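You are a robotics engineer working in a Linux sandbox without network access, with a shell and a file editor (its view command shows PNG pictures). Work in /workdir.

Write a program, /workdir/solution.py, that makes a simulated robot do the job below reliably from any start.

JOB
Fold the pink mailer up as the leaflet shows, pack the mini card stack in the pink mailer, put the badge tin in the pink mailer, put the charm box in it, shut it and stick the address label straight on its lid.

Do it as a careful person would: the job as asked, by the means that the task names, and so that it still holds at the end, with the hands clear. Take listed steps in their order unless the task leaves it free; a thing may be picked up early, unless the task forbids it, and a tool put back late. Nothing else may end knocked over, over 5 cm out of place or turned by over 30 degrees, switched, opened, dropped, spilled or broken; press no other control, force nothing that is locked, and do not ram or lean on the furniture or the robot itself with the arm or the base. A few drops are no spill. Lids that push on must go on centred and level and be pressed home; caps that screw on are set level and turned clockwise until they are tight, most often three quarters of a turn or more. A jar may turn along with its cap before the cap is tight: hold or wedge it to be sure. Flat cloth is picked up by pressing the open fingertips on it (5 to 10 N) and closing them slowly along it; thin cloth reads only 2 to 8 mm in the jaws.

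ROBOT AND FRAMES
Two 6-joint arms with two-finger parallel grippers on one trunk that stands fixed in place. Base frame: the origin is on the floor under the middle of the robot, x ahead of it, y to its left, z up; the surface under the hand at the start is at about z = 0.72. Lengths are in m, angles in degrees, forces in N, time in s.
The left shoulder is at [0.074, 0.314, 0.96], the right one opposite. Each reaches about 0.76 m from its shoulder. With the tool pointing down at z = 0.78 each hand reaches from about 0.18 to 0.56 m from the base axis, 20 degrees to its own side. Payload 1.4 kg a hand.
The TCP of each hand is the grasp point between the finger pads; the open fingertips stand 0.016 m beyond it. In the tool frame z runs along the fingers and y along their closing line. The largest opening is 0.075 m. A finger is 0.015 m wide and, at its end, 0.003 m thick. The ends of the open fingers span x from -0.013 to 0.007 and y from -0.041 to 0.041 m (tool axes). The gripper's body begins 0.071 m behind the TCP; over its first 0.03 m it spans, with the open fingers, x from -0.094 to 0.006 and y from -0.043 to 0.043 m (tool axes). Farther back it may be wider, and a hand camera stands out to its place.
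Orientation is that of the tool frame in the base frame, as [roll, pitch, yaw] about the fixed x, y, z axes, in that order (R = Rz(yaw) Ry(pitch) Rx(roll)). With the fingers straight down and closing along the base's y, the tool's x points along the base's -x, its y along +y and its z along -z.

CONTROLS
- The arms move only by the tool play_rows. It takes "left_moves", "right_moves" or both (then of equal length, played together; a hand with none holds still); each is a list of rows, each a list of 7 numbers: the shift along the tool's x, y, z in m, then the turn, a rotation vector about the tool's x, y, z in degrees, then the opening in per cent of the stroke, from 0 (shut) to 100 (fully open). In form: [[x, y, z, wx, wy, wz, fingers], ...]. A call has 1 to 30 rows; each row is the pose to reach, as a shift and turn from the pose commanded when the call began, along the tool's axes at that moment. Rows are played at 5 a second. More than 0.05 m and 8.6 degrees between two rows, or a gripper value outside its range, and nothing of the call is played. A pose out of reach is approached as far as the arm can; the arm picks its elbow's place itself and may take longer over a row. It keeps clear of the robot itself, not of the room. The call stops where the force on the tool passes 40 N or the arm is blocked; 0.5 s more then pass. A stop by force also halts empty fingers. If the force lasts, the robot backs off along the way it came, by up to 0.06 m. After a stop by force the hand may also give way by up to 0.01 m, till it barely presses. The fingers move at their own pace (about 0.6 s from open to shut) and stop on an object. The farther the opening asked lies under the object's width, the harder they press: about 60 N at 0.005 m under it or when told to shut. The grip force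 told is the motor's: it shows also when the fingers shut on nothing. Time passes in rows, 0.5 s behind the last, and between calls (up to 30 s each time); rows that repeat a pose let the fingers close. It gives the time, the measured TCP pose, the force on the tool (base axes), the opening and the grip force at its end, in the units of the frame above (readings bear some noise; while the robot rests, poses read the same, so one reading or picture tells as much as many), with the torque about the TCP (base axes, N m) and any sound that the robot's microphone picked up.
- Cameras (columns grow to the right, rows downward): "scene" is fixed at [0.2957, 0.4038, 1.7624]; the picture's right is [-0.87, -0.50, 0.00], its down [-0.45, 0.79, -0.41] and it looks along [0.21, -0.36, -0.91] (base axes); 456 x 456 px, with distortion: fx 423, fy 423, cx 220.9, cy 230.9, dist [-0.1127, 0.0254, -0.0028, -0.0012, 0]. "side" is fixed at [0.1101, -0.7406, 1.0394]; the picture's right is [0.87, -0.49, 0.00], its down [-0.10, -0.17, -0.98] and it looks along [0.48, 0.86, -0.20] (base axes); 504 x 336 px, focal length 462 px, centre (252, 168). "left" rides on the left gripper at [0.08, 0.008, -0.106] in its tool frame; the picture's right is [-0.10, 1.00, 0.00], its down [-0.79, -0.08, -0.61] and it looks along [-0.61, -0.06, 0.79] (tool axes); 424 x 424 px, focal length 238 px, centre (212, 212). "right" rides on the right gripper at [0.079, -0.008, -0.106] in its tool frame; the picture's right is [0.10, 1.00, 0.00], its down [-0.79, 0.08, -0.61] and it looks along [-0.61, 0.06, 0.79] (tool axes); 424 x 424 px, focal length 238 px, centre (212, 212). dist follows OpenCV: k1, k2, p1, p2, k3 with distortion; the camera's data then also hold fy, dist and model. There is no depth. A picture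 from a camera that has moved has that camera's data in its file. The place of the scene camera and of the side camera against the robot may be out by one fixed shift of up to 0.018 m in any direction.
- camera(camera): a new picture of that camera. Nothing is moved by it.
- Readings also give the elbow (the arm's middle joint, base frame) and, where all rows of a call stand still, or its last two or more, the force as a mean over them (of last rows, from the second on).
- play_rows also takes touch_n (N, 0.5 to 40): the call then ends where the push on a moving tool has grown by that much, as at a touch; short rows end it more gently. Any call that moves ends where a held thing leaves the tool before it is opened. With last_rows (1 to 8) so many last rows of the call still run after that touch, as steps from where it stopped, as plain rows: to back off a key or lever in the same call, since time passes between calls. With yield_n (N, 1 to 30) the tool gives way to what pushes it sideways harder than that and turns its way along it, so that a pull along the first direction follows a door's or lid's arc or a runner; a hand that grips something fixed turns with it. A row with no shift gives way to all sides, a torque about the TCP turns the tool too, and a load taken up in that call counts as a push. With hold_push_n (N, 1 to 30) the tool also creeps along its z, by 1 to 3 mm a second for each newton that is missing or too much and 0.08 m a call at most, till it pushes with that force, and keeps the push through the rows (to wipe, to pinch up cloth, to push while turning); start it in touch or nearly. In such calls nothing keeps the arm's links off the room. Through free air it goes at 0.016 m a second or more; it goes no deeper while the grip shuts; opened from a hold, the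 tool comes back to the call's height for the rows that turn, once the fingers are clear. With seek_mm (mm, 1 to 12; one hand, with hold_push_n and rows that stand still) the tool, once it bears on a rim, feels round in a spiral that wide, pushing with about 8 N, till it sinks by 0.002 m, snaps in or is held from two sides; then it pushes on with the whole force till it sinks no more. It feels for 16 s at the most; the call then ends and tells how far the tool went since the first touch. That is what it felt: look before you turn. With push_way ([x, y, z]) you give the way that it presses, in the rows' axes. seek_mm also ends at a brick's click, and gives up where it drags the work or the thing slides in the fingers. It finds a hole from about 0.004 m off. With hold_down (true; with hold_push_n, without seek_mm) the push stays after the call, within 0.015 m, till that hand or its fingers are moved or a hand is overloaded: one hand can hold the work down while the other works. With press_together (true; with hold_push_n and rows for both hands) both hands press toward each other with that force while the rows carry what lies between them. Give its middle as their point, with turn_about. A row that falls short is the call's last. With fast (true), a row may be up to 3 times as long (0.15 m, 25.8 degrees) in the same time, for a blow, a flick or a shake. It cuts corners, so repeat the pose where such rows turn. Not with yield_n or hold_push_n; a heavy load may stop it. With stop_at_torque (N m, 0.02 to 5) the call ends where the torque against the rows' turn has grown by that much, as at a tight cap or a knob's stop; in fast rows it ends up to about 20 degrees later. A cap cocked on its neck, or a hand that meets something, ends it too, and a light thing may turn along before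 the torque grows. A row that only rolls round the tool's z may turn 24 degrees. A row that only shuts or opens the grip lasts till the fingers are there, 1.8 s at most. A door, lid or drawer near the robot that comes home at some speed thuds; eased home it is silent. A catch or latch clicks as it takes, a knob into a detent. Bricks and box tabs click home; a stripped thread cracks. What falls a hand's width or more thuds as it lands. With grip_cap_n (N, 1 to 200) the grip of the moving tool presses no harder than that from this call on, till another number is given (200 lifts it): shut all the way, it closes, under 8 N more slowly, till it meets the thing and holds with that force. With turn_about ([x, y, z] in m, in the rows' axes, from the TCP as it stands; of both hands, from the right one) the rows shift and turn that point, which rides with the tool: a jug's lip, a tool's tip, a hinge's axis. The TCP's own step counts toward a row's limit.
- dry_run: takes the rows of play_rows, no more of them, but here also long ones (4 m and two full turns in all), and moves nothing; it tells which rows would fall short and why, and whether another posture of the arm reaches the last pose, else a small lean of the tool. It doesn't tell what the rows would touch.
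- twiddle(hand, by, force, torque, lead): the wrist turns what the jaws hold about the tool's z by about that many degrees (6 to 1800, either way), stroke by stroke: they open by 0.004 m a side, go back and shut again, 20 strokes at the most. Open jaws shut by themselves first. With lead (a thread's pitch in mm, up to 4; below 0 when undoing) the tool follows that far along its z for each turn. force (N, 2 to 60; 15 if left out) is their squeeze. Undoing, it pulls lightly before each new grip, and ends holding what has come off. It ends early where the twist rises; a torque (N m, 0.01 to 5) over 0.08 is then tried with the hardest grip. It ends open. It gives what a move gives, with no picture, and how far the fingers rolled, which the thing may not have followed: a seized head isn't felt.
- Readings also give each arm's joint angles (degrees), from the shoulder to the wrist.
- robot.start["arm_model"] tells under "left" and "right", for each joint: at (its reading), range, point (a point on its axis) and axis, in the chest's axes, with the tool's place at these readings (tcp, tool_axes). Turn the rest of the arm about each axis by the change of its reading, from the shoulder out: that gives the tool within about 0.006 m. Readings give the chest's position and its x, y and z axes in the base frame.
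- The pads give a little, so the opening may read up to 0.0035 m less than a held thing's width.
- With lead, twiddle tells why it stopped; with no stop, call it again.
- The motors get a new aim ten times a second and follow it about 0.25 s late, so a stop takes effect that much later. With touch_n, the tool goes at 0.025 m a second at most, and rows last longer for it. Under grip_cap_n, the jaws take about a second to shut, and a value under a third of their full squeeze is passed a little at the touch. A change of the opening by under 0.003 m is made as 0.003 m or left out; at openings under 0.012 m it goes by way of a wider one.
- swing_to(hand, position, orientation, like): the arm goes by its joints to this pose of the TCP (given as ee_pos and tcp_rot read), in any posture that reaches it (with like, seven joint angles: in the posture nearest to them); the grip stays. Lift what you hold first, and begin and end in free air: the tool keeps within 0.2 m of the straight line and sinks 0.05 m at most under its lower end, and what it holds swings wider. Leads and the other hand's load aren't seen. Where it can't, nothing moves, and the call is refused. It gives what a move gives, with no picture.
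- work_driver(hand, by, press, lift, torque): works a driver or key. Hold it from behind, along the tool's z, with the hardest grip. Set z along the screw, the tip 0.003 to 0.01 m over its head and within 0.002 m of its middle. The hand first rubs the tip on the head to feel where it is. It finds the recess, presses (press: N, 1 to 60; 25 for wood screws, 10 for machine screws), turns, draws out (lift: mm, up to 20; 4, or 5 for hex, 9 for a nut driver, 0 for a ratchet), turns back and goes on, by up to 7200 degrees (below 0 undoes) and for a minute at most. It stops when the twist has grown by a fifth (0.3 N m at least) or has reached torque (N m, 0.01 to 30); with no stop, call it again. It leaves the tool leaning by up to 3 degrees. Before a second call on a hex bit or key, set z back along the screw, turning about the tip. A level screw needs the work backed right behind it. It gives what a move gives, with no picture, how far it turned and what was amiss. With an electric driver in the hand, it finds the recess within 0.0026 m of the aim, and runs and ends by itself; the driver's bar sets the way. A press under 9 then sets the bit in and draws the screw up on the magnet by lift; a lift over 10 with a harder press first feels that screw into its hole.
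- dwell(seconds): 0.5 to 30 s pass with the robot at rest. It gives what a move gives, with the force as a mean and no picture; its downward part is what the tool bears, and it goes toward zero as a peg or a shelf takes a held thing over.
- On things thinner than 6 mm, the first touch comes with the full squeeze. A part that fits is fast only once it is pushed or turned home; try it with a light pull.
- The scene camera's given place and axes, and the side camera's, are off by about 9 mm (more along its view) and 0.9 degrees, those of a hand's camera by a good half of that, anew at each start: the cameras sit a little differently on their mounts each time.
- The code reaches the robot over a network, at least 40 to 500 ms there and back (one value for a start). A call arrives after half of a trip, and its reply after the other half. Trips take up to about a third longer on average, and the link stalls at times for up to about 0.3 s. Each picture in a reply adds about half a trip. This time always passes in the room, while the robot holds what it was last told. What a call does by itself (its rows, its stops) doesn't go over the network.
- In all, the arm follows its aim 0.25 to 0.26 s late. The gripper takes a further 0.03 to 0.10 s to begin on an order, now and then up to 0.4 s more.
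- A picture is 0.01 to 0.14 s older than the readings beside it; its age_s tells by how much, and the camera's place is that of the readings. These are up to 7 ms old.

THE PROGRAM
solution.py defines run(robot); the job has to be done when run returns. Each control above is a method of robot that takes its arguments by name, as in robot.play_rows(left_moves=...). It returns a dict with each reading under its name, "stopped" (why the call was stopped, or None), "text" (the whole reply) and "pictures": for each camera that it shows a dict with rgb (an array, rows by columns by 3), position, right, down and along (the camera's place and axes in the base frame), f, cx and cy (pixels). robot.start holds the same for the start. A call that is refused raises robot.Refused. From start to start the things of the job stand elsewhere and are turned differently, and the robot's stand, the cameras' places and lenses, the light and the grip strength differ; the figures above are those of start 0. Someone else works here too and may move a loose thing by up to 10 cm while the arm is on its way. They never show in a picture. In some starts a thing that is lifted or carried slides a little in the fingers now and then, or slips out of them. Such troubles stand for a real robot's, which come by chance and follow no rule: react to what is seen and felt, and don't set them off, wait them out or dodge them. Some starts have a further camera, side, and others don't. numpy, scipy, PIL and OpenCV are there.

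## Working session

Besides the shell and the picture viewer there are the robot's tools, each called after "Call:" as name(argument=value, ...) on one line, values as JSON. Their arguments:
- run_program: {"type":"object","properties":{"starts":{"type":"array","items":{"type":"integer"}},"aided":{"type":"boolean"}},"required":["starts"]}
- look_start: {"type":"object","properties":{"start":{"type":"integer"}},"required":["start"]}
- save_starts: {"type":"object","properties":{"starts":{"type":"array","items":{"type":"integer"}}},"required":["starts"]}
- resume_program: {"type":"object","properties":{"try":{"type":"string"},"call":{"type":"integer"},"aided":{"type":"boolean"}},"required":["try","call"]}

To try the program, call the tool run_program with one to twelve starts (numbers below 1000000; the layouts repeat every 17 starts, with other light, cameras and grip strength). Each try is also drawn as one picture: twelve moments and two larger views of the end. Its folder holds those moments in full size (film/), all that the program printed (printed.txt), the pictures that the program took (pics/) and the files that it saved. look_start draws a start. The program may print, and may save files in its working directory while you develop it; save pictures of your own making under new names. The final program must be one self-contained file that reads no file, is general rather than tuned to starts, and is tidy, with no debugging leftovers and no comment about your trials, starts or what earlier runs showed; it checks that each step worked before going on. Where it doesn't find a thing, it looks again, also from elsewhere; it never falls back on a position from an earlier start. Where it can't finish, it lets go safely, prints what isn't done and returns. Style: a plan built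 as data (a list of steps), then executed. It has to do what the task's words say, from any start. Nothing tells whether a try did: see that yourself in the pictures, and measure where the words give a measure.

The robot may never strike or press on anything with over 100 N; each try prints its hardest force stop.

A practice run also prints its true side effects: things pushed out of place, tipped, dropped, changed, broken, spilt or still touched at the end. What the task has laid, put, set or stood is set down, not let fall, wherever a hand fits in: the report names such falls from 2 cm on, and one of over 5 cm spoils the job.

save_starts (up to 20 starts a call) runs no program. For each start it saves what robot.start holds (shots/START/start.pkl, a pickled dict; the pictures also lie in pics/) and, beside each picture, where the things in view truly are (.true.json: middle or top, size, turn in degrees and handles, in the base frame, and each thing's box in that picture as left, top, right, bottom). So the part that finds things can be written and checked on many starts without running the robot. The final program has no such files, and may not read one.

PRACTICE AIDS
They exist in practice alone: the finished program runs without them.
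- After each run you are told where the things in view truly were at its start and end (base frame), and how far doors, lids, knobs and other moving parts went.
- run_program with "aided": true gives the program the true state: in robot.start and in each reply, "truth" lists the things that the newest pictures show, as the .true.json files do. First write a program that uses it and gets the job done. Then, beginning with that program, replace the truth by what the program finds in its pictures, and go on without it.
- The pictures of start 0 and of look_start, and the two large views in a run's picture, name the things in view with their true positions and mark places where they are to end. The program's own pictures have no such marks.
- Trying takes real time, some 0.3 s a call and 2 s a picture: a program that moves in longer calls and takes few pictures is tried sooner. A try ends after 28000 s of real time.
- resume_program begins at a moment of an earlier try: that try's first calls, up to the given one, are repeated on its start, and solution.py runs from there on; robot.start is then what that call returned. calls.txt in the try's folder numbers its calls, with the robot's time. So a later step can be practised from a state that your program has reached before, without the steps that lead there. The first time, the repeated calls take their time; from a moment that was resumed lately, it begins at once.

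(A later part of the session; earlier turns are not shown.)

```bash
cd /workdir; cat src/c_cell.py
```

```text
# ---------------------------------------------------------------- moving

Stage = namedtuple("Stage", "poses opening mailer touches cost force other", defaults=((), 0.0, FREE, None))
ALONE = ()
ATTITUDES = np.concatenate([attitude(*grid(range(0, 360, 20), np.arange(count) * 360 / count, [lean]))
                            for lean, count in ((0, 1), (12, 6), (24, 12), (36, 16), (48, 18), (60, 22), (70, 24), (80, 24))])
UP = vec(0, 0, 1)
PARK = {s: shift(270, s * 520, 950) @ attitude(s * 20) for s in SIDE}


def pick(stage, index):
    """A stage reduced to some of its variants."""
    return stage._replace(**{field: np.asarray(getattr(stage, field))[index] for field, depth in (("poses", 2), ("cost", 0), ("force", 1))
                             if np.ndim(getattr(stage, field)) > depth})


def picks(stages, indices):
    return [pick(stage, index) for stage, index in zip(stages, indices)]


def ways_of(stages):
    return [Way(stage.poses, stage.opening, stage.force) for stage in stages]


def placed(attitudes, point, tool_point=FINGERTIP):
    """Tool poses with these attitudes that put a point of the tool at a point of the room."""
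    poses = np.array(attitudes)
    poses[..., :3, 3] = point - poses[..., :3, :3] @ tool_point
    return poses


def apart(points, centres, radii):
    """How far each point lies from the nearest of some balls."""
    squares = (points ** 2).sum(-1)[..., None] + (centres ** 2).sum(-1) - 2 * points @ centres.T
    return (np.sqrt(np.abs(squares)) - radii).min(-1)


class Cell:
    """The robot and what is known of the things round it."""

    def __init__(self, robot):
        self.robot = robot
        self.arms = {side: Arm(side, robot.start) for side in SIDE}
        self.mailer = None
        self.station = None     # the place that suits the present work best
        self.blocks = {}        # what the arms keep clear of
        self.places = {}        # where the other things were last seen
        self.packed = {}        # where the things lie in the mailer, in its frame
        self.casts = {}         # each camera's colour cast
        self.scene_error = np.zeros(6)
        self.sounds = []
        self.effort = 0.0       # what speaks against the move that was planned last
        self.caution = 0.0      # added to the distance that the arms keep from the robot itself

    def call(self, control, **arguments):
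        reply = getattr(self.robot, control)(**arguments)
        if "time_s" in reply:
            for arm in self.arms.values():
                arm.read(reply)
        self.sounds += [reply["sound"]] if reply.get("sound") else []
        return reply

    def wait(self, seconds):
        self.call("dwell", seconds=seconds)

    def anchor(self, side):
        """Make the commanded pose the one where the hand is, after a call that did not run to its end."""
        arm = self.arms[side]
        arm.command, arm.aim, arm.force, arm.drift = arm.reading, arm.joints, FREE, np.zeros(6)
        try:
            self.call("swing_to", hand=arm.name, position=(arm.command[:3, 3] / 1000).tolist(),
                      orientation=Rotation.from_matrix(arm.command[:3, :3]).as_euler("xyz", degrees=True).tolist())
        except self.robot.Refused:
            pass

    def play(self, tracks, **options):
        """Play, for one hand or both, lists of (joint angles, opening, force)."""
        count = max(map(len, tracks.values()))
        limit = vec(49, 8.4) * (3 if options.get("fast") else 1)
        last = {side: self.arms[side].command for side in tracks}
        rows = []
        for i in range(count):
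            steps, grips = {}, {}
            for side, track in tracks.items():
                joints, grips[side], force = track[min(i, len(track) - 1)]
                steps[side] = six_of(inv(last[side]) @ self.arms[side].compensated(joints, force))
            parts = int(max(np.linalg.norm(s.reshape(2, 3), axis=1) @ np.diag(1 / limit) @ e for s in steps.values() for e in np.eye(2))) + 1
            rows += [{side: (last[side] @ pose_of(steps[side] * (k + 1) / parts), grips[side]) for side in tracks} for k in range(parts)]
            last = {side: pose for side, (pose, _) in rows[-1].items()}
        for chunk in (rows[i:i + 30] for i in range(0, len(rows), 30)):
            moves = {}
            for side in tracks:
                arm = self.arms[side]
                moves[arm.name + "_moves"] = [[*(six_of(inv(arm.command) @ row[side][0]) / (1000, 1000, 1000, 1, 1, 1)).tolist(),
                                               float(row[side][1] * 100 / OPEN)] for row in chunk]
            reply = self.call("play_rows", **moves, **options)
            for side, (pose, grip) in chunk[-1].items():
                self.arms[side].command, self.arms[side].grip = pose, grip
            if reply["stopped"] or any("out of reach" in key for key in reply):
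                for side in tracks:
                    self.anchor(side)
                if reply["stopped"]:
                    raise Trouble(f"a move ended early ({reply['stopped']})")
                self.caution = min(self.caution + 10, 30)
                raise OutOfReach("a move fell short")

    def track(self, side, ways, pace, after=()):
        """Rows along straight lines through the ways, `pace` millimetres apart at most, from here or after other rows."""
        arm = self.arms[side]
        joints, grip, force = after[-1] if after else (arm.aim, arm.grip, arm.force)
        pose, rows = arm.true_links(joints)[-1], []
        for way in ways:
            goal = pose if way.pose is None else way.pose
            step = six_of(shift(*-FINGERTIP) @ inv(pose) @ goal @ shift(*FINGERTIP))
            push = way.force - force
            count = int(max(np.linalg.norm(step[:3]) / pace, np.linalg.norm(step[3:]) / min(0.9 * pace, 24), np.linalg.norm(push[:3]) / 5) + 0.999) or 1
            new_grip = grip if way.grip is None else way.grip
            for share in np.arange(1, count + 1) / count:
                joints, room = arm.solve(pose @ about(FINGERTIP, pose_of(step * share)))
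                if room < -3:
                    raise Trouble(f"the {arm.name} hand cannot reach along its way")
                rows.append((joints, new_grip if new_grip < grip else grip + (new_grip - grip) * share, force + push * share))
            pose, grip, force = goal, new_grip, force + push
        return rows

    def move(self, side, *ways, pace=10, rest=0, **options):
        rows = self.track(side, ways, pace)
        self.play({side: rows + rows[-1:] * rest}, **options)

    def margins(self, side, joints, stage, at_least=-np.inf):
        """By how much the arm keeps the distance that it should from each thing, for one posture or several."""
        arm, other = self.arms[side], self.arms[-side]
        centres, radii = arm.balls(arm.true_links(joints), stage.opening)
        aimed = arm.balls(arm.links(arm.strained(joints, stage.force)), stage.opening)[0]
        gaps = {"table": (centres[..., 2] - TABLE, np.clip(0.2 * (BEHIND_TIP - 30), -6, 12)),
                "beam": (np.minimum(BEAM.distance(centres), BEAM.distance(aimed) - self.caution), 16)}
        gaps.update({name: (block.distance(centres), np.clip(BEHIND_TIP / 2, 8, 22))
                     for name, block in self.blocks.items() if name not in stage.touches})
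        if stage.other is not ALONE:
            theirs, opening, force = stage.other or (other.aim, other.grip, other.force)
            gaps["other arm"] = (np.minimum(apart(centres, *other.balls(other.true_links(theirs), opening)),
                                            apart(aimed, *other.balls(other.links(other.strained(theirs, force)), opening))
                                            - self.caution), np.where(BEHIND_TIP < 200, 16, 26))
        if stage.mailer is not None:
            fingers = BEHIND_TIP < 75
            gap = np.empty(centres.shape[:-1])
            gap[..., fingers] = stage.mailer.distance(centres[..., fingers, :], stage.touches)
            gap[..., ~fingers] = stage.mailer.distance(centres[..., ~fingers, :])
            gaps["mailer"] = (gap + 7 * np.minimum(gap - radii, 0), np.clip(0.25 * (BEHIND_TIP - 14), -3, 14))
        return {name: (gap - radii - np.maximum(wanted, at_least)).min(-1) for name, (gap, wanted) in gaps.items()}

    def rate(self, side, stage):
        """Joint angles of a stage's poses, and what speaks against each of them (infinite where it is impossible)."""
        joints, room = self.arms[side].solve(stage.poses)
        cost = np.where(room > 1, stage.cost + np.maximum(9 - room, 0) ** 2 / 10, np.inf)
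        if np.isfinite(cost).any():
            among = np.isfinite(cost)
            short = np.maximum(-np.array(list(self.margins(side, joints[among], pick(stage, among)).values())), 0)
            cost[among] += np.where(short.max(0) < 12, (short ** 2).sum(0) / 4, np.inf)
        return joints, cost

    def rate_alike(self, side, stages):
        """Like `rate` for the last of some stages, but with the worst cost of the same variant in any of them."""
        solved = [self.arms[side].solve(stage.poses) for stage in stages]
        total = np.where(np.min([room for _, room in solved], axis=0) > 1, 0, np.inf)
        for (before, _), (after, _) in zip(solved, solved[1:]):
            total[np.abs(after - before).max(1) > 100] = np.inf
        for stage in stages:
            among = np.flatnonzero(np.isfinite(total))
            if len(among):
                total[among] = np.maximum(total[among], self.rate(side, pick(stage, among))[1])
        return solved[-1][0], total

    def choose(self, side, stages):
        """Of several variants of a move, each given as one pose in every stage, the one that keeps clearest."""
        return picks(stages, self.thread(side, stages, len(stages) - 1))

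    def thread(self, side, stages, alike=0):
        """Which pose to take from each stage, so that the arm keeps clear and moves least on the way through them.

        The first `alike` stages take the same variant as the one that follows them.
        """
        layers, total, before = [], np.zeros(1), None
        for stage in stages[alike:]:
            joints, cost = self.rate_alike(side, stages[:alike + 1]) if before is None else self.rate(side, stage)
            among = np.flatnonzero(np.isfinite(cost))
            if not len(among):
                raise Trouble(f"no clear way for the {SIDE[side]} hand")
            joints = joints[among]
            step = np.zeros((len(among), 1))
            if before is not None:
                step = ((joints ** 2).sum(1)[:, None] + (before ** 2).sum(1) - 2 * joints @ before.T) / 250
            sums = np.where(step < 25, step + step ** 2 / 20, np.inf) + total
            layers.append((among, sums.argmin(1)))
            total, before = sums.min(1) + cost[among], joints
            if not np.isfinite(total).any():
                raise Trouble(f"no smooth way for the {SIDE[side]} hand")
        index, chosen, self.effort = total.argmin(), [], total.min()
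        for among, previous in layers[::-1]:
            chosen.insert(0, among[index])
            index = previous[index]
        return chosen[:1] * alike + chosen

    def follow(self, side, stages, **options):
        self.move(side, *ways_of(stages), **options)

    def route(self, side, goal, opening):
        """Corners of a path, straight in the joints, that keeps clear of everything."""
        arm = self.arms[side]
        start = arm.aim

        def margins(joints):
            return np.min(list(self.margins(side, joints, Stage(None, opening, self.mailer), 14).values()), axis=0)

        def advance(a, b):
            """The share of the way from a to b that is clear; less room will do near the path's two ends."""
            shares = np.linspace(0, 1, int(np.abs(b - a).max() / 2.5) + 2)
            path = a + np.outer(shares, b - a)
            need = np.min([np.full(len(path), 4.0)] + [m - 2 + 0.4 * np.abs(path - end).max(1) for end, m in ends], axis=0)
            blocked = np.flatnonzero(margins(path) < need)
            return shares[max(blocked[0] - 2, 0)] if len(blocked) else 1.0

        def grow(tree, toward, most):
            branch = min(tree, key=lambda nodes: np.linalg.norm(nodes[-1] - toward))
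            step = toward - branch[-1]
            step *= min(1, most / (np.linalg.norm(step) + 1e-6))
            share = advance(branch[-1], branch[-1] + step)
            if share:
                tree.append(branch + [branch[-1] + share * step])
            return share

        ends = list(zip((start, goal), margins(np.array([start, goal]))))
        trees, random = ([[start]], [[goal]]), np.random.default_rng(0)
        anchors = np.array([start, goal, (start + goal) / 2, arm.solve(PARK[side])[0]])
        joined = grow(trees[0], goal, np.inf) == 1
        for i in range(1500):
            if joined:
                break
            sample = anchors[random.integers(4)] + random.normal(size=6) * random.uniform(5, 35) + vec(0, -12, 0, 0, 0, 0)
            if grow(trees[i % 2], np.clip(sample, JOINT_RANGE[0] + (5, 5, 10, 5, 15, 5), JOINT_RANGE[1] - (5, 5, 5, 5, 15, 5)), 40):
                joined = grow(trees[1 - i % 2], trees[i % 2][-1][-1], np.inf) == 1
        if not joined:
            raise Trouble(f"no free path for the {arm.name} hand")
        nodes = trees[0][-1] + trees[1][-1][-2::-1]
        corners = [nodes.pop(0)]
        while nodes:
            skipped = next((i for i in range(len(nodes) - 1, 0, -1) if advance(corners[-1], nodes[i]) == 1), 0)
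            corners.append(nodes[skipped])
            nodes = nodes[skipped + 1:]
        return corners

    def travel(self, side, pose, grip=None, pace=12, tries=3):
        """Go through free air to a pose."""
        arm = self.arms[side]
        grip = arm.grip if grip is None else grip
        corners = self.route(side, arm.solve(pose)[0], max(grip, arm.grip))
        rows = []
        for a, b in zip(corners, corners[1:]):
            count = int(np.linalg.norm((b - a) * (1.5, 1.5, 1.5, 1, 1, 0.8)) / pace) + 2
            shares = np.arange(1, count + 1) / count
            rows += [(a + (b - a) * share, grip, FREE) for share in 0.5 * shares + 0.25 * (1 - cos(180 * shares))]
        try:
            self.play({side: rows}, fast=True)
        except OutOfReach:
            if tries == 1:
                raise
            self.travel(side, pose, grip, pace, tries - 1)

    def park(self, side):
        if np.abs(self.arms[side].target - PARK[side]).max() > 5:
            self.travel(side, PARK[side])
```

```bash
cd /workdir; cat src/f_fold.py
```

```text
# ---------------------------------------------------------------- folding

Work = namedtuple("Work", "effort side stages pin mailer")
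EASY, HARD = 35.0, 90.0
ASKEW, SQUARE = flat_pose(395, -65, 30), flat_pose(400, -50, 4)


def settled(angle, seconds=0.0):
    """The angle that a crease springs back to after it was held at this one."""
    return max(angle - 7, 0) * (0.63 - 0.13 * np.exp(-seconds / 12))


def resistance(panel, angle, rest):
    """The moment that it takes to fold a panel to an angle from the one that it rests at."""
    outline = PANELS[panel].outline
    return STIFF * 0.017 * np.ptp(outline[outline[:, 0] == 0, 1]) * (angle - max(rest, settled(angle)))


STIFF = 1.0


def chain(side, outer=0.0, bend=0.0):
    """Hinge angles of a side's outer wall, wall top and inner wall."""
    return {f"{SIDE[side]} outer wall": outer, f"{SIDE[side]} wall top": bend / 2, f"{SIDE[side]} inner wall": bend / 2}


def fingertip(finger=0, opening=0.0):
    """The end of one finger (+1 or -1 along the closing line) or of both, in the tool's frame."""
    return FINGERTIP + vec(0, finger * (opening / 2 + 1.5), 0)


def touching(attitudes, frame, panel, out, along, edge):
    """Poses in which the shut fingers lie against a panel's outer face with their tips at a spot, and how far off the face these are.

    Fingers that meet the panel's free edge first do so as far from their tips as the spot lies from that edge.
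    """
    if edge:
        axis = attitudes[:, :3, 2] @ frame[:3, :3]
        slant = np.clip(atan(-axis[:, 2], -axis[:, 0]), 0, 90) * (axis[:, 2] < 0)
        out = out + (PANELS[panel].outline[:, 0].max() - out) * (1 - cos(slant)) + 4 * sin(slant)
    poses = placed(attitudes, (frame @ shift(out, along))[..., :3, 3])
    centres, radii = gripper_balls(0, 0)
    own = BEHIND_TIP[:len(radii)] < 65
    local = apply(inv(frame) @ poses, centres[own])
    offs = np.where(beside(panel, local) < radii[own], radii[own] + local[..., 2], 0).clip(0)
    off, webs = offs.max(-1), centres[own, 0] < -10
    return shift(*np.outer(-frame[:3, 2], off + CARD / 2)) @ poses, np.where(offs[:, webs].max(-1) > offs[:, ~webs].max(-1), np.inf, off)


def skimming(attitudes, point, finger=0, opening=0.0):
    """Poses with a fingertip over this point and the finger's lowest part at its height."""
    poses = placed(attitudes, point, fingertip(finger, opening))
    centres, radii = gripper_balls(opening, 0)
    end = (BEHIND_TIP[:len(radii)] < 12) & (finger * centres[:, 1] >= 0)
    return shift(z=point[2] - (apply(poses, centres[end])[..., 2] - radii[end]).min(-1)) @ poses


def aside(mailer, side, poses):
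    """A cost that keeps a hand's body on its own side of the mailer."""
    return np.maximum(200 - side * apply(inv(mailer.pose) @ poses, vec(-30, 0, -130))[..., 1], 0) / 100


def lying(mailer):
    return {name: frame for name, frame in mailer.frames().items() if frame[2, 2] > cos(4) and frame[2, 3] < TABLE + 12}


def off_card(mailer, poses):
    """An infinite cost for poses in which the fingertips are not well on a panel that lies on the table."""
    off = np.min([beside(name, apply(inv(frame) @ poses, FINGERTIP)) for name, frame in lying(mailer).items()], axis=0)
    return np.where(off > -6, np.inf, 0)


def pinning(mailer, spots, force):
    """A stage in which the shut fingers pin the card to the table at one of some spots, given in the mailer's frame."""
    attitudes = flat_pose(0, 0, heading_of(mailer.pose), 0) @ ATTITUDES[-ATTITUDES[:, 2, 2] > cos(50)]
    down = np.concatenate([skimming(attitudes, apply(mailer.pose, vec(*spot, CARD))) for spot in spots])
    return Stage(down, 0, mailer, tuple(lying(mailer)), off_card(mailer, down) + 8 * (1 + down[:, 2, 2]), wrench(-force * UP), ALONE)


def pinning_base(mailer, spots, force=20.0):
    """Like `pinning`, but the nearer to the middle of the base, the better."""
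    pin = pinning(mailer, spots, force)
    return pin._replace(cost=pin.cost + ((apply(inv(mailer.pose) @ pin.poses, FINGERTIP)[:, :2] / (16, 28)) ** 2).sum(1))


def standoff(pin):
    """Where a hand sets out from to hold the mailer."""
    return pin.poses @ shift(z=-85 if pin.opening else -60)


def holding(cell, side, pin, work):
    """Of the ways in which a hand can hold the mailer, one that leaves room for the other hand's coming work."""
    pin = pin._replace(cost=pin.cost + 3 * aside(cell.mailer, side, pin.poses))
    stages = [pin, Stage(standoff(pin), pin.opening, cell.mailer, other=ALONE)]
    stages += [pin._replace(mailer=stage.mailer, other=posture(cell, -side, stage)) for stage in work[::-1]]
    return cell.choose(side, stages)[0]


def posture(cell, side, stage):
    return cell.arms[side].solve(stage.poses)[0], stage.opening, stage.force


def plan_work(cell, side, stages, alike=0, pins=None):
    """Choose one hand's way through some stages and, if it is to do so, how the other hand holds the mailer meanwhile."""
    stages, pin = [stage._replace(other=ALONE) for stage in stages], None
    for _ in range(2):
        way = picks(stages, cell.thread(side, stages, alike))
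        effort = cell.effort
        if pins is None:
            break
        pin = holding(cell, -side, pins, way)
        effort += cell.effort
        if cell.effort < 16:
            break
        stages = [stage._replace(other=posture(cell, -side, pin)) for stage in stages]
    return Work(effort, side, way, pin, cell.mailer)


def easiest(planner, options):
    """Some work, planned with whichever of these options makes it easiest; None if none makes it possible."""
    works = []
    for option in options:
        with suppress(Trouble):
            works.append(planner(option))
        if works and works[-1].effort < EASY:
            break
    return min(works, key=lambda work: work.effort, default=None)


def following(cell, stages, planned):
    """Stages moved along with the mailer, which stood at `planned` when they were made."""
    motion = cell.mailer.pose @ inv(planned.pose)
    if np.linalg.norm(apply(motion, planned.pose[:3, 3]) - planned.pose[:3, 3]) > 20 or abs(heading_of(motion)) > 8:
        raise Trouble("the mailer has moved")
    return [stage._replace(poses=motion @ stage.poses, mailer=stage.mailer.folded({}, motion @ stage.mailer.pose)) for stage in stages]


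def hold(cell, side, stage):
    """Come down on the mailer along the fingers, shut them and stay pressed on it."""
    cell.travel(side, standoff(stage), stage.opening)
    look(cell, side)
    down = following(cell, [stage], stage.mailer)[0].poses
    rows = cell.track(side, [Way(shift(z=8) @ down)], 12)
    rows += cell.track(side, [Way(down)] + [Way(None, 0)] * 4 * bool(stage.opening) + [Way(None, None, stage.force)], 4, rows)
    cell.play({side: rows})


def lift_off(cell, side, opening=None, distance=60):
    """Take the push away, open the fingers and back off, as nearly along them as there is room."""
    arm = cell.arms[side]
    if opening:
        cell.move(side, Way(None), Way(None, opening), rest=1, grip_cap_n=200)
    swerves = np.stack(grid((0, -0.4, 0.4), (0, -0.4, 0.4), (0, 0.6, 3)), 1)
    ways, cost = distance * unit(swerves - arm.target[:3, 2]), np.minimum(np.linalg.norm(swerves, axis=1), 1) * 8
    for share in (0.2, 0.5, 1):
        joints, room = arm.solve(shift(*share * ways.T) @ arm.target)
        short = np.minimum([room - 3, *cell.margins(side, joints, Stage(None, arm.grip, cell.mailer)).values()], 0)
        cost += (short ** 2).sum(0) / 4 + 1000 * (room < 0)
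    cell.move(side, Way(None), Way(shift(*ways[cost.argmin()]) @ arm.target), pace=15)


def begin(cell, work):
    """Bring the hands to the start of some work; gives its stages, fitted to where the mailer is then seen."""
    cell.park(work.side if work.pin else -work.side)
    if work.pin:
        hold(cell, -work.side, work.pin)
    cell.travel(work.side, following(cell, work.stages, work.mailer)[0].poses, work.stages[0].opening)
    look(cell, work.side)
    return following(cell, work.stages, work.mailer)


def between(start, goal, share):
    """A pose on the table part of the way from one to another."""
    return flat_pose(*(start + (goal - start) * share)[:2, 3], heading_of(start) + wrap(heading_of(goal) - heading_of(start)) * share)


def remoteness(start, goal):
    """How far one pose on the table is from another, counting a degree as three millimetres."""
    return np.linalg.norm(np.r_[(goal - start)[:2, 3], 3 * wrap(heading_of(goal) - heading_of(start))])


def drawn(mailer, spot, goal):
    """How near to a goal one pull at a spot brings the flat mailer; off its middle, a pull also turns it."""
    lever = np.subtract(spot, (53, 0))
    spin = vec(-lever[1], lever[0]) / (lever @ lever + 21000)
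    rates = np.vstack([np.eye(2) + np.outer((spot[1], -spot[0]), spin), 3 * np.degrees(spin)])
    wanted = inv(mailer.pose) @ goal
    pull = np.linalg.lstsq(rates, np.r_[wanted[:2, 3], 3 * heading_of(wanted)], rcond=None)[0]
    return mailer.pose @ flat_pose(*rates @ pull * (1, 1, 1 / 3) * min(1, 70 / np.linalg.norm(pull)), z=0)


def dragging(mailer, spot, goal):
    """Stages in which the shut fingertips press on the card and draw it along; they slip on it by most of its way."""
    pull = apply(inv(mailer.pose) @ goal, vec(*spot, 0)) - vec(*spot, 0)
    down = pinning(mailer, [spot - 0.4 * pull[:2]], 4.0)
    way, stages = mailer.pose[:3, :3] @ (1.8 * pull + 6 * unit(pull)), []
    for share in (0, 0.5, 1):
        state, poses = mailer.folded({}, between(mailer.pose, goal, share)), shift(*share * way) @ down.poses
        stages.append(down._replace(poses=poses, mailer=state, cost=3 * down.cost + (off_card(state, poses) if share == 1 else 0)))
    above = [stage._replace(poses=shift(z=height) @ stage.poses, force=FREE, cost=0.0)
             for stage, height in ((stages[0], 60), (stages[0], 8), (stages[0], 0), (stages[-1], 60))]
    return above[:3] + stages + above[3:]


def gripping(frame, out, along, tilt, flip):
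    """Poses that grip a panel with the fingertips at a spot, from its free edge, turned by `tilt` in its plane."""
    return frame @ shift(out, along) @ turn(2, tilt) @ turn(1, -90) @ turn(2, 90 * flip) @ shift(*-FINGERTIP)


def towing(mailer, goal):
    """Stages in which the fingers take the standing front wall and carry the mailer by it."""
    along, tilt, flip = grid((-40, -25, 25, 40), range(-45, 46, 15), (1, -1))
    stages = []
    for share, out, opening, lift in ((0, 95, 40, 0), (0, 40, 40, 0), (0, 40, 0, 0), (0, 40, 0, 3), (0.5, 40, 0, 3), (1, 40, 0, 3),
                                      (1, 40, 0, 0), (1, 40, 40, 0), (1, 95, 40, 0)):
        state = mailer.folded({}, between(mailer.pose, goal, share))
        poses = shift(z=lift) @ gripping(state.frames()["front wall"], out, along, tilt, flip)
        stages.append(Stage(poses, opening, state, ("front wall",), (tilt / 45) ** 2 + (along / 40) ** 2 / 3))
    return stages


def next_stroke(cell, goal):
    """The work that brings the mailer nearest to a goal in one go; None if there is none that brings it much nearer."""
    mailer, far = cell.mailer, remoteness(cell.mailer.pose, goal)
    if mailer.angles["front wall"] > 60:
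        strokes = [(None, between(mailer.pose, goal, share * min(1, 200 / far))) for share in (1, 0.6, 0.3)]
    else:
        spots = [(0, 0), (83, 0), (165, 0), (235, 0)] + [(0, side * y) for side in SIDE for y in (60, 120, 180)]
        strokes = [(spot, between(mailer.pose, drawn(mailer, spot, goal), share)) for spot in spots for share in (1, 0.6)]
    crowded = crowding(cell, mailer)
    left = [remoteness(aim, goal) + max(crowding(cell, mailer.folded({}, aim)) - crowded - 25, 0) / 4 for _, aim in strokes]
    best, least = None, far - 8
    for remains, (spot, aim) in sorted(zip(left, strokes), key=lambda pair: pair[0]):
        for side in SIDE if remains < least else ():
            with suppress(Trouble):
                stages = dragging(mailer, spot, aim) if spot else towing(mailer, aim)
                work = plan_work(cell, side, stages, len(stages) - 1)
                cost = remains + work.effort / 3 + np.linalg.norm((cell.arms[side].target - work.stages[0].poses)[:3, 3]) / 100
                best, least = (work, cost) if cost < least else (best, least)
    return best


def slide(cell, goal):
    """Bring the mailer as near to a place on the table as the hands can, stroke by stroke."""
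    for _ in range(10):
        say("   slide", round(remoteness(cell.mailer.pose, goal)), six_of(inv(goal) @ cell.mailer.pose)[[0, 1, 5]])
        work = remoteness(cell.mailer.pose, goal) > 20 and next_stroke(cell, goal)
        if not work:
            return
        stages = begin(cell, work)
        rows = cell.track(work.side, ways_of(stages[1:2]), 12)
        rows += cell.track(work.side, ways_of(stages[2:4]), 4, rows)
        rows += cell.track(work.side, ways_of(stages[4:]), 10, rows)
        cell.play({work.side: rows})
        cell.mailer = stages[-1].mailer
        look(cell, work.side, moved=40)


def crowding(cell, mailer):
    """A cost for the mailer's being too near other things, or over the table's edge."""
    corners = np.concatenate([apply(frame, np.c_[outline, np.zeros(len(outline))]) for name, frame in mailer.frames().items()
                              for ends in [PANELS[name].outline] for outline in (ends, (ends + np.roll(ends, 1, 0)) / 2)])
    gaps = [block.distance(corners).min() - (35 if name == "address label" else 15) for name, block in cell.blocks.items()]
    worked = [mailer.point(name, 70, 0) for name in ("front wall", "left inner wall", "right inner wall")]
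    gaps.append(apply(inv(cell.places["table's edge"]), worked)[:, 0].min() - 10)
    return (np.minimum(gaps, 0) ** 2).sum() / 4


def good_places(cell, best):
    """Places that the mailer has room in, those first that are nearest to the best one and to where it is."""
    poses = flat_pose(*grid(range(325, 446, 15), range(-230, 71, 20), range(-20, 41, 5)))
    costs = np.array([(remoteness(best, pose) / 25) ** 2 + remoteness(cell.mailer.pose, pose) / 40
                      + crowding(cell, cell.mailer.folded({}, pose)) for pose in poses])
    chosen = []
    for i in np.argsort(costs):
        if costs[i] < costs.min() + 45 and all(remoteness(pose, poses[i]) > 32 for pose in chosen):
            chosen.append(poses[i])
    return chosen


def arranged(cell, planner, sides):
    """Some work, planned; if the arms cannot do it well where the mailer stands, it is first slid to where they can."""
    mailer, work = cell.mailer, easiest(planner, sides)
    best, least = None, work.effort - EASY if work else np.inf
    for pose in good_places(cell, cell.station)[:14] if least > HARD - EASY else ():
        cell.mailer = mailer.folded({}, pose)
        elsewhere = easiest(planner, sides)
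        if elsewhere and elsewhere.effort < least:
            best, least = pose, elsewhere.effort
        if least < EASY:
            break
    cell.mailer = mailer
< truncated lines 293-309 >
...ying(mailer, panel, alongs, pin, rock=32, dip=2):
    """Stages in which one finger pins the card behind a crease while the other grips the panel's edge and takes it up."""
    reach, start = PANELS[panel].outline[:, 0].max(), mailer.angles[panel]
    hinge = mailer.folded({panel: 0}).frames()[panel]
    fin, along, nod = grid((90, -90), alongs, range(-40, 41, 10))
    behind = min(OPEN - reach - 1, 16)

    def stage(tilt, gripped=False, height=0.0, force=pin, share=1.0):
        angle = start + max(tilt, 0) * (1 + behind / reach) * gripped
        width = reach * cos(angle - tilt) + behind * cos(tilt) - 3 if gripped else OPEN
        pivot = hinge @ shift(-behind, along, CARD / 2 + height)
        poses = pivot @ turn(1, -tilt) @ shift(width / 2 + 3, 0, 6 * np.abs(sin(nod))) @ turn(0, nod) @ attitude(fin) @ shift(*-FINGERTIP)
        load = wrench(-force * UP, share * (pivot[:, :3, 3] - apply(poses, FINGERTIP)))
        return Stage(poses, reach * cos(start) - 7 if gripped else OPEN, mailer.folded({panel: angle}), (panel, PANELS[panel].parent),
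                     np.abs(nod) / 30, load)

    return ([stage(-2, height=height, force=0) for height in (45, 18, 0)] + [stage(-2, share=0), stage(-dip, True, share=0.6)]
            + [stage(tilt, True) for tilt in (rock / 2, rock)] + [stage(rock), stage(rock / 2, height=25, force=0)])


def level(cell, side, stage):
    """Press both open fingertips down; tells how the planned poses must be moved to lie as the fingers found the work."""
    arm, correction = cell.arms[side], np.eye(4)
    ends = [fingertip(finger, stage.opening) for finger in (1, -1)]
    for _ in range(2):
        cell.move(side, Way(correction @ stage.poses, None, stage.force), pace=4)
        planned = apply(stage.poses, ends)
        rise = apply(arm.pose, ends)[:, 2] - planned[:, 2]
        line = planned[0] - planned[1]
        tilt = unit(np.cross(line, UP)) * atan(rise[0] - rise[1], np.linalg.norm(line))
        correction = shift(z=rise.mean()) @ about(planned.mean(0), pose_of(np.r_[0, 0, 0, tilt]))
        say("   level", rise)
    return correction


def pry(cell, panel, sides, alongs, least, squeeze, pin, rock=34, pace=9, tries=6):
    """Pry a flat panel up, again and again, until it stays open by an angle."""
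    side = arranged(cell, lambda side: plan_work(cell, side, prying(cell.mailer, panel, alongs, pin, rock), 8), sides).side
    cell.park(-side)
    variant = cell.thread(side, prying(cell.mailer, panel, alongs, pin, rock), 8)
    cell.travel(side, picks(prying(cell.mailer, panel, alongs, pin, rock), variant)[0].poses, OPEN)
    before, dip = 0, 2
    for attempt in range(tries + 1):
        cell.follow(side, picks(prying(cell.mailer, panel, alongs, pin, rock), variant)[1:2], pace=12)
        look(cell, side, [span(panel, 0, 35)] * (attempt > 0))
        if cell.mailer.angles[panel] >= least or attempt == tries:
            break
        if attempt and cell.mailer.angles[panel] < before + 3:
            pin, squeeze, dip = min(pin + 3, 22), min(squeeze + 3, 15), min(dip + 1, 4)
        before = cell.mailer.angles[panel]
        work = picks(prying(cell.mailer, panel, alongs, pin, rock, dip), variant)
        cell.follow(side, work[2:3], pace=5)
        correction = level(cell, side, work[3])
        work = [stage._replace(poses=correction @ stage.poses) for stage in work]
        cell.follow(side, work[3:4], pace=5)
        cell.move(side, Way(None, work[4].opening, work[4].force), pace=9, grip_cap_n=squeeze)
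        cell.trace("in %.0f %.0f" % (work[4].opening, squeeze), side)
        cell.follow(side, work[5:7], pace=pace, fast=pace > 9, rest=1)
        cell.trace("up", side, SIDE[side])
        cell.follow(side, work[7:8], pace=3, grip_cap_n=200)
        cell.follow(side, work[8:], pace=12)
    cell.follow(side, picks(prying(cell.mailer, panel, alongs, pin, rock), variant)[:1], pace=15)
    if cell.mailer.angles[panel] < least:
        raise Trouble(f"the {panel} does not come up")


def paging(mailer, side, top):
    """Stages that take the lid by a wing and turn it over like a page; the card may swivel in the fingers."""
    wall, wing = "back wall", f"{SIDE[side]} lid wing"
    tilt, bend, flip = grid(range(-50, 51, 10), range(0, 50, 8), (1, -1))
    start, ajar = mailer.angles[wall], mailer.angles[wing]

    def stage(angle, opening=0.0):
        state = mailer.folded({wall: angle, "lid": 0})
        poses = gripping(state.frames()["lid"] @ PANELS[wing].hinge @ turn(1, -bend), 28, -side * 52, side * tilt, flip)
        return Stage(poses, opening, state, (wing, "lid"), (bend / 25) ** 2 + (tilt / 50) ** 2)

    taken = stage(start, 24)
    entry = placed(taken.poses, mailer.point(wing, 60, -side * 56) + vec(0, 0, max(20 - ajar, 0) / 3))
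    return ([taken._replace(poses=shift(z=30) @ entry, touches=()), taken._replace(poses=entry), taken]
            + [stage(angle) for angle in np.linspace(start, top, 13)])


def raise_back_wall(cell, side, top=126, seconds=28):
    wall, spots = "back wall", [(x, -side * 55) for x in (-38, -26)]
    work = begin(cell, arranged(cell, lambda side: plan_work(cell, side, paging(cell.mailer, side, top), 3, pinning_base(cell.mailer, spots, 22)), [side]))
    cell.follow(side, work[:3], pace=7)
    cell.trace("at", side, SIDE[side])
    cell.move(side, Way(None, 0), rest=1, grip_cap_n=200)
    cell.trace("grip", side, "scene")
    cell.follow(side, work[3:9], pace=14)
    cell.trace("turn", side, "scene")
    cell.follow(side, work[9:], pace=14)
    cell.trace("turn", side, "scene")
    back, rest = eased(cell, work, wall, seconds)
    cell.follow(side, back, pace=14)
    cell.trace("back", side, "scene")
    cell.mailer = cell.mailer.folded({wall: rest})
    lift_off(cell, side, 50)
    lift_off(cell, -side)
    look(cell, -side, [span(wall, 50, 110), span("lid", -10, 40)])


def swinging(mailer, top):
    """Stages in which the fingers grip the front wall from its top edge and swing it up, pressing the mailer down by it."""
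    wall, rest = "front wall", mailer.angles["front wall"]
    along, tilt, flip = grid((-68, -50, -32, 32, 50, 68), range(-70, 71, 10), (1, -1))
    start = max(rest, 36)

    def stage(angle, opening=0.0, force=4.0):
        state = mailer.folded({wall: angle})
        poses = gripping(state.frames()[wall], 44, along, tilt, flip)
        return Stage(poses, opening, state, (wall, "left front ear", "right front ear"), (tilt / 60) ** 2 + (along / 60) ** 2, wrench(-force * UP))

    around = stage(start, 30 + 1.1 * (start - rest), 0)._replace(mailer=mailer)
    return [around._replace(poses=around.poses @ shift(z=-55)), around] + [stage(angle) for angle in np.linspace(start, top, 9)]


def swing_front_wall(cell, top=105, seconds=6):
    planned = arranged(cell, lambda side: plan_work(cell, side, swinging(cell.mailer, top), 10), (RIGHT, LEFT))
    side, work = planned.side, begin(cell, planned)
    cell.follow(side, work[:2], pace=6)
    cell.trace("at", side, SIDE[side])
    cell.move(side, Way(None, 0), rest=1, grip_cap_n=200)
    cell.trace("grip", side, "scene")
    cell.follow(side, work[2:], pace=9)
    cell.trace("turn", side, "scene")
    back, rest = eased(cell, work[2:], "front wall", seconds)
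    cell.follow(side, back, pace=12)
    cell.mailer = cell.mailer.folded({"front wall": rest})
    lift_off(cell, side, 34)
    look(cell, side, [span("front wall", 25, 100)])


def pushing(state, side, panel, spot, rest, lengthwise=0.0, edge=False):
    """A stage in which the shut fingers push a panel round from its outer face, and with a force toward its hinge."""
    frame = state.frames()[panel]
    poses, off = touching(flat_pose(0, 0, heading_of(state.pose), 0) @ ATTITUDES, frame, panel, *spot, edge)
    force = frame[:3, :3] @ vec(-lengthwise, 0, resistance(panel, state.angles[panel], rest) / spot[0])
    return Stage(poses, 0, state, (), np.where(off > 17, np.inf, (off / 7) ** 2 + aside(state, side, poses)), wrench(force))


def straddling(state, point, toward, lean, opening, touches, nods, finger=1):
    """A stage with the leading (1) or the trailing (-1) fingertip at a point; the hand may nod about the line through both."""
    nod, flip = grid(nods, (90, -90))
    poses = shift(*point) @ turn(2, heading_of(state.pose) + toward) @ turn(1, -lean) @ shift(-finger * opening / 2, 0, 5 * np.abs(sin(nod))) @ turn(0, nod) @ attitude(flip)
    return Stage(poses @ shift(*-FINGERTIP), opening, state, touches, (nod / 40) ** 2)


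def coming_up(mailer, stage, away):
    """Two stages that bring the fingers in beside where they begin to push."""
    return [Stage(shift(*away) @ stage.poses @ shift(z=-back), 0, mailer) for back in (60, 0)]


def carrying_over(mailer, side, end, top):
    """Stages in which the shut fingers get behind the front or the back wall and carry it over the base.

    Toward the end the lid may lean on the hand that holds the base.
    """
    wall = f"{END[end]} wall"
    rest, push = mailer.angles[wall], []
    for angle in np.linspace(rest + 2, top, int((top - rest) / 13) + 1):
        state = mailer.folded({wall: angle, "lid": mailer.angles["lid"] - max(angle - 122, 0) * (end == BACK)})
        spot = np.interp(angle, (60, 120), (50, 48)), -side * np.interp(angle, (45, 90), (60, 40)) if end == FRONT else side * 66
        push.append(pushing(state, side, wall, spot, rest, np.interp(angle, (45, 70), (1.5, 0)), end == FRONT))
    return coming_up(mailer, push[0], 16 * end * mailer.pose[:3, 0]) + push


def rolling(mailer, side):
    """Stages that plough a side's outer wall up against the ears, go over its top and pinch the inner wall against it."""
    outer, inner = f"{SIDE[side]} outer wall", f"{SIDE[side]} inner wall"
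    raised, bent = mailer.angles[outer], mailer.angles[inner] + mailer.angles[f"{SIDE[side]} wall top"]

    def push(panel, angle, bend, out, lengthwise=0.0):
        return pushing(mailer.folded(chain(side, angle, bend)), side, panel, (out, side * 16), raised if panel == outer else bent / 2,
                       lengthwise, angle < 45 and panel == inner)

    stages = [push(inner, angle, max(bent + 2, bend), out, lengthwise) for angle, bend, out, lengthwise in PLOUGH if angle + 6 > raised]
    stages += [push(outer, angle, bent + 4, 55) for angle in (max(raised + 2, 56), 72, 88)]
    stages += [push(inner, *values) for values in ((72, bent + 4, 22), (68, bent + 18, R0), (67, 62, R0), (66, 78, R0))]
    touches = carried_by(outer) + [f"{SIDE[side]} {end} ear" for end in END.values()]
    for angles, out, lean, opening, force in (((T0, 90), R0, 10, 0, 1), ((T0, 92), R0, 10, 34, 1), ((T0, 94), R0, 12, 68, 1), ((T0, 94), R0, 42, 68, 1), ((68, 100), R0 + 1, 40, R0 + 10, 1),
                                              ((78, 112), R0 + 2, 24, R0 + 3, 1), ((86, 140), 40, 5, 33, 0), ((90, 170), 36, 0, 15, 0)):
        state = mailer.folded(chain(side, *angles))
        stage = straddling(state, state.point(inner, out, side * 16, -CARD / 2), -side * 90, lean, opening, touches, range(-52, 53, 4))
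        stages.append(stage._replace(force=wrench(STIFF * force * state.frames()[inner][:3, 2])))
    return coming_up(mailer, stages[0], 16 * side * mailer.pose[:3, 1]) + stages


def roll_in(cell, side):
    spots = [(x, -side * y) for x in (-20, -6, 8) for y in (28, 45)]
    cell.sounds = []
    work = begin(cell, arranged(cell, lambda side: plan_work(cell, side, rolling(cell.mailer, side), 2, pinning_base(cell.mailer, spots)), [side]))
    cell.follow(side, work[:2], pace=9)
    cell.trace("in", side, SIDE[side])
    cell.follow(side, work[2:-12], pace=8)
    cell.trace("roll", side, "scene")
    for i in range(len(work) - 12, len(work), 2):
        cell.follow(side, work[i:i + 2], pace=8)
        cell.trace("roll", side, "scene")
    for squeeze in (8, 25, 60):
        cell.move(side, Way(None, 0), rest=5, grip_cap_n=squeeze)
        cell.trace("pinch", side, "scene")
        if cell.sounds: break
    else:
        cell.move(side, Way(None, 22), Way(shift(z=-12) @ cell.arms[side].target), rest=1, pace=4, grip_cap_n=200)
        cell.trace("deeper", side, SIDE[side])
        cell.move(side, Way(None, 0), rest=6)
        cell.trace("pinch", side, "scene")
    cell.sounds = []
    cell.mailer = work[-1].mailer
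    cell.move(side, Way(None, 26), rest=1, grip_cap_n=200)
    cell.trace("open", side, SIDE[side])
    lift_off(cell, side)
    lift_off(cell, -side)
    cell.park(side); cell.park(-side)
    look(cell, None, [[chain(side, 90, 180)] + [chain(side, outer, bend) for outer in range(20, 80, 5) for bend in range(20, 121, 10)]])
    cell.trace("end", None, "scene")


def stepwise(cell, side, stages, **options):
    if not STEP: return cell.follow(side, stages, **options)
    for stage in stages:
        cell.follow(side, [stage], **options); cell.trace("F%.1f" % np.linalg.norm(stage.force[:3]), side, "scene")


STEP = 0
R0, T0 = 32, 64
PLOUGH = (0, 0, 49, 1.5), (9, 32, 40, 1), (23, 35, 30, 0.5), (40, 35, 16, 0)


def carry_over(cell, end, top=146, seconds=10):
    wall = f"{END[end]} wall"
    spots = vec((12, 20), (12, 42), (24, 25), (24, 48), (33, 52))
    planned = arranged(cell, lambda side: plan_work(cell, side, carrying_over(cell.mailer, side, end, top), 2,
                                                    pinning_base(cell.mailer, spots * (-end, -side))), (end, -end))
    side, work = planned.side, begin(cell, planned)
    cell.follow(side, work[:2], pace=9)
    cell.trace("in", side)
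    stepwise(cell, side, work[2:], pace=8)
    back, rest = eased(cell, work, wall, seconds)
    cell.trace("held", side, "scene")
    cell.follow(side, back, pace=12)
    cell.mailer = cell.mailer.folded({wall: rest})
    lift_off(cell, side)
    lift_off(cell, -side)
    look(cell, None, [span(wall, 50, 110)])


def turning_in(mailer, side, flap, spot, top):
    """Stages in which the shut fingers push an ear or a wing round toward the inside."""
    rest = mailer.angles[flap]
    push = [pushing(mailer.folded({flap: angle}), side, flap, spot, rest) for angle in np.linspace(rest + 2, top, int((top - rest) / 16) + 2)]
    return coming_up(mailer, push[0], -14 * mailer.frames()[flap][:3, 2] + 4 * UP) + push


def fold_ear(cell, side, end, top=140, seconds=3):
    ear, spots = f"{SIDE[side]} {END[end]} ear", [(x, -side * y) for x in (-16, 0, 16) for y in (15, 42)]
    work = begin(cell, arranged(cell, lambda side: plan_work(cell, side, turning_in(cell.mailer, side, ear, (34, -side * end * 17), top), 2,
                                                             pinning_base(cell.mailer, spots, 22)), [side]))
    cell.follow(side, work[:2], pace=9)
    cell.trace("in", side, SIDE[side])
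    stepwise(cell, side, work[2:], pace=9)
    back, rest = eased(cell, work, ear, seconds)
    cell.trace("held", side, "scene")
    cell.follow(side, back, pace=12)
    cell.mailer = cell.mailer.folded({ear: rest})
    lift_off(cell, side)
    lift_off(cell, -side)
    look(cell, -side, [span(ear, 40, 120)])
```

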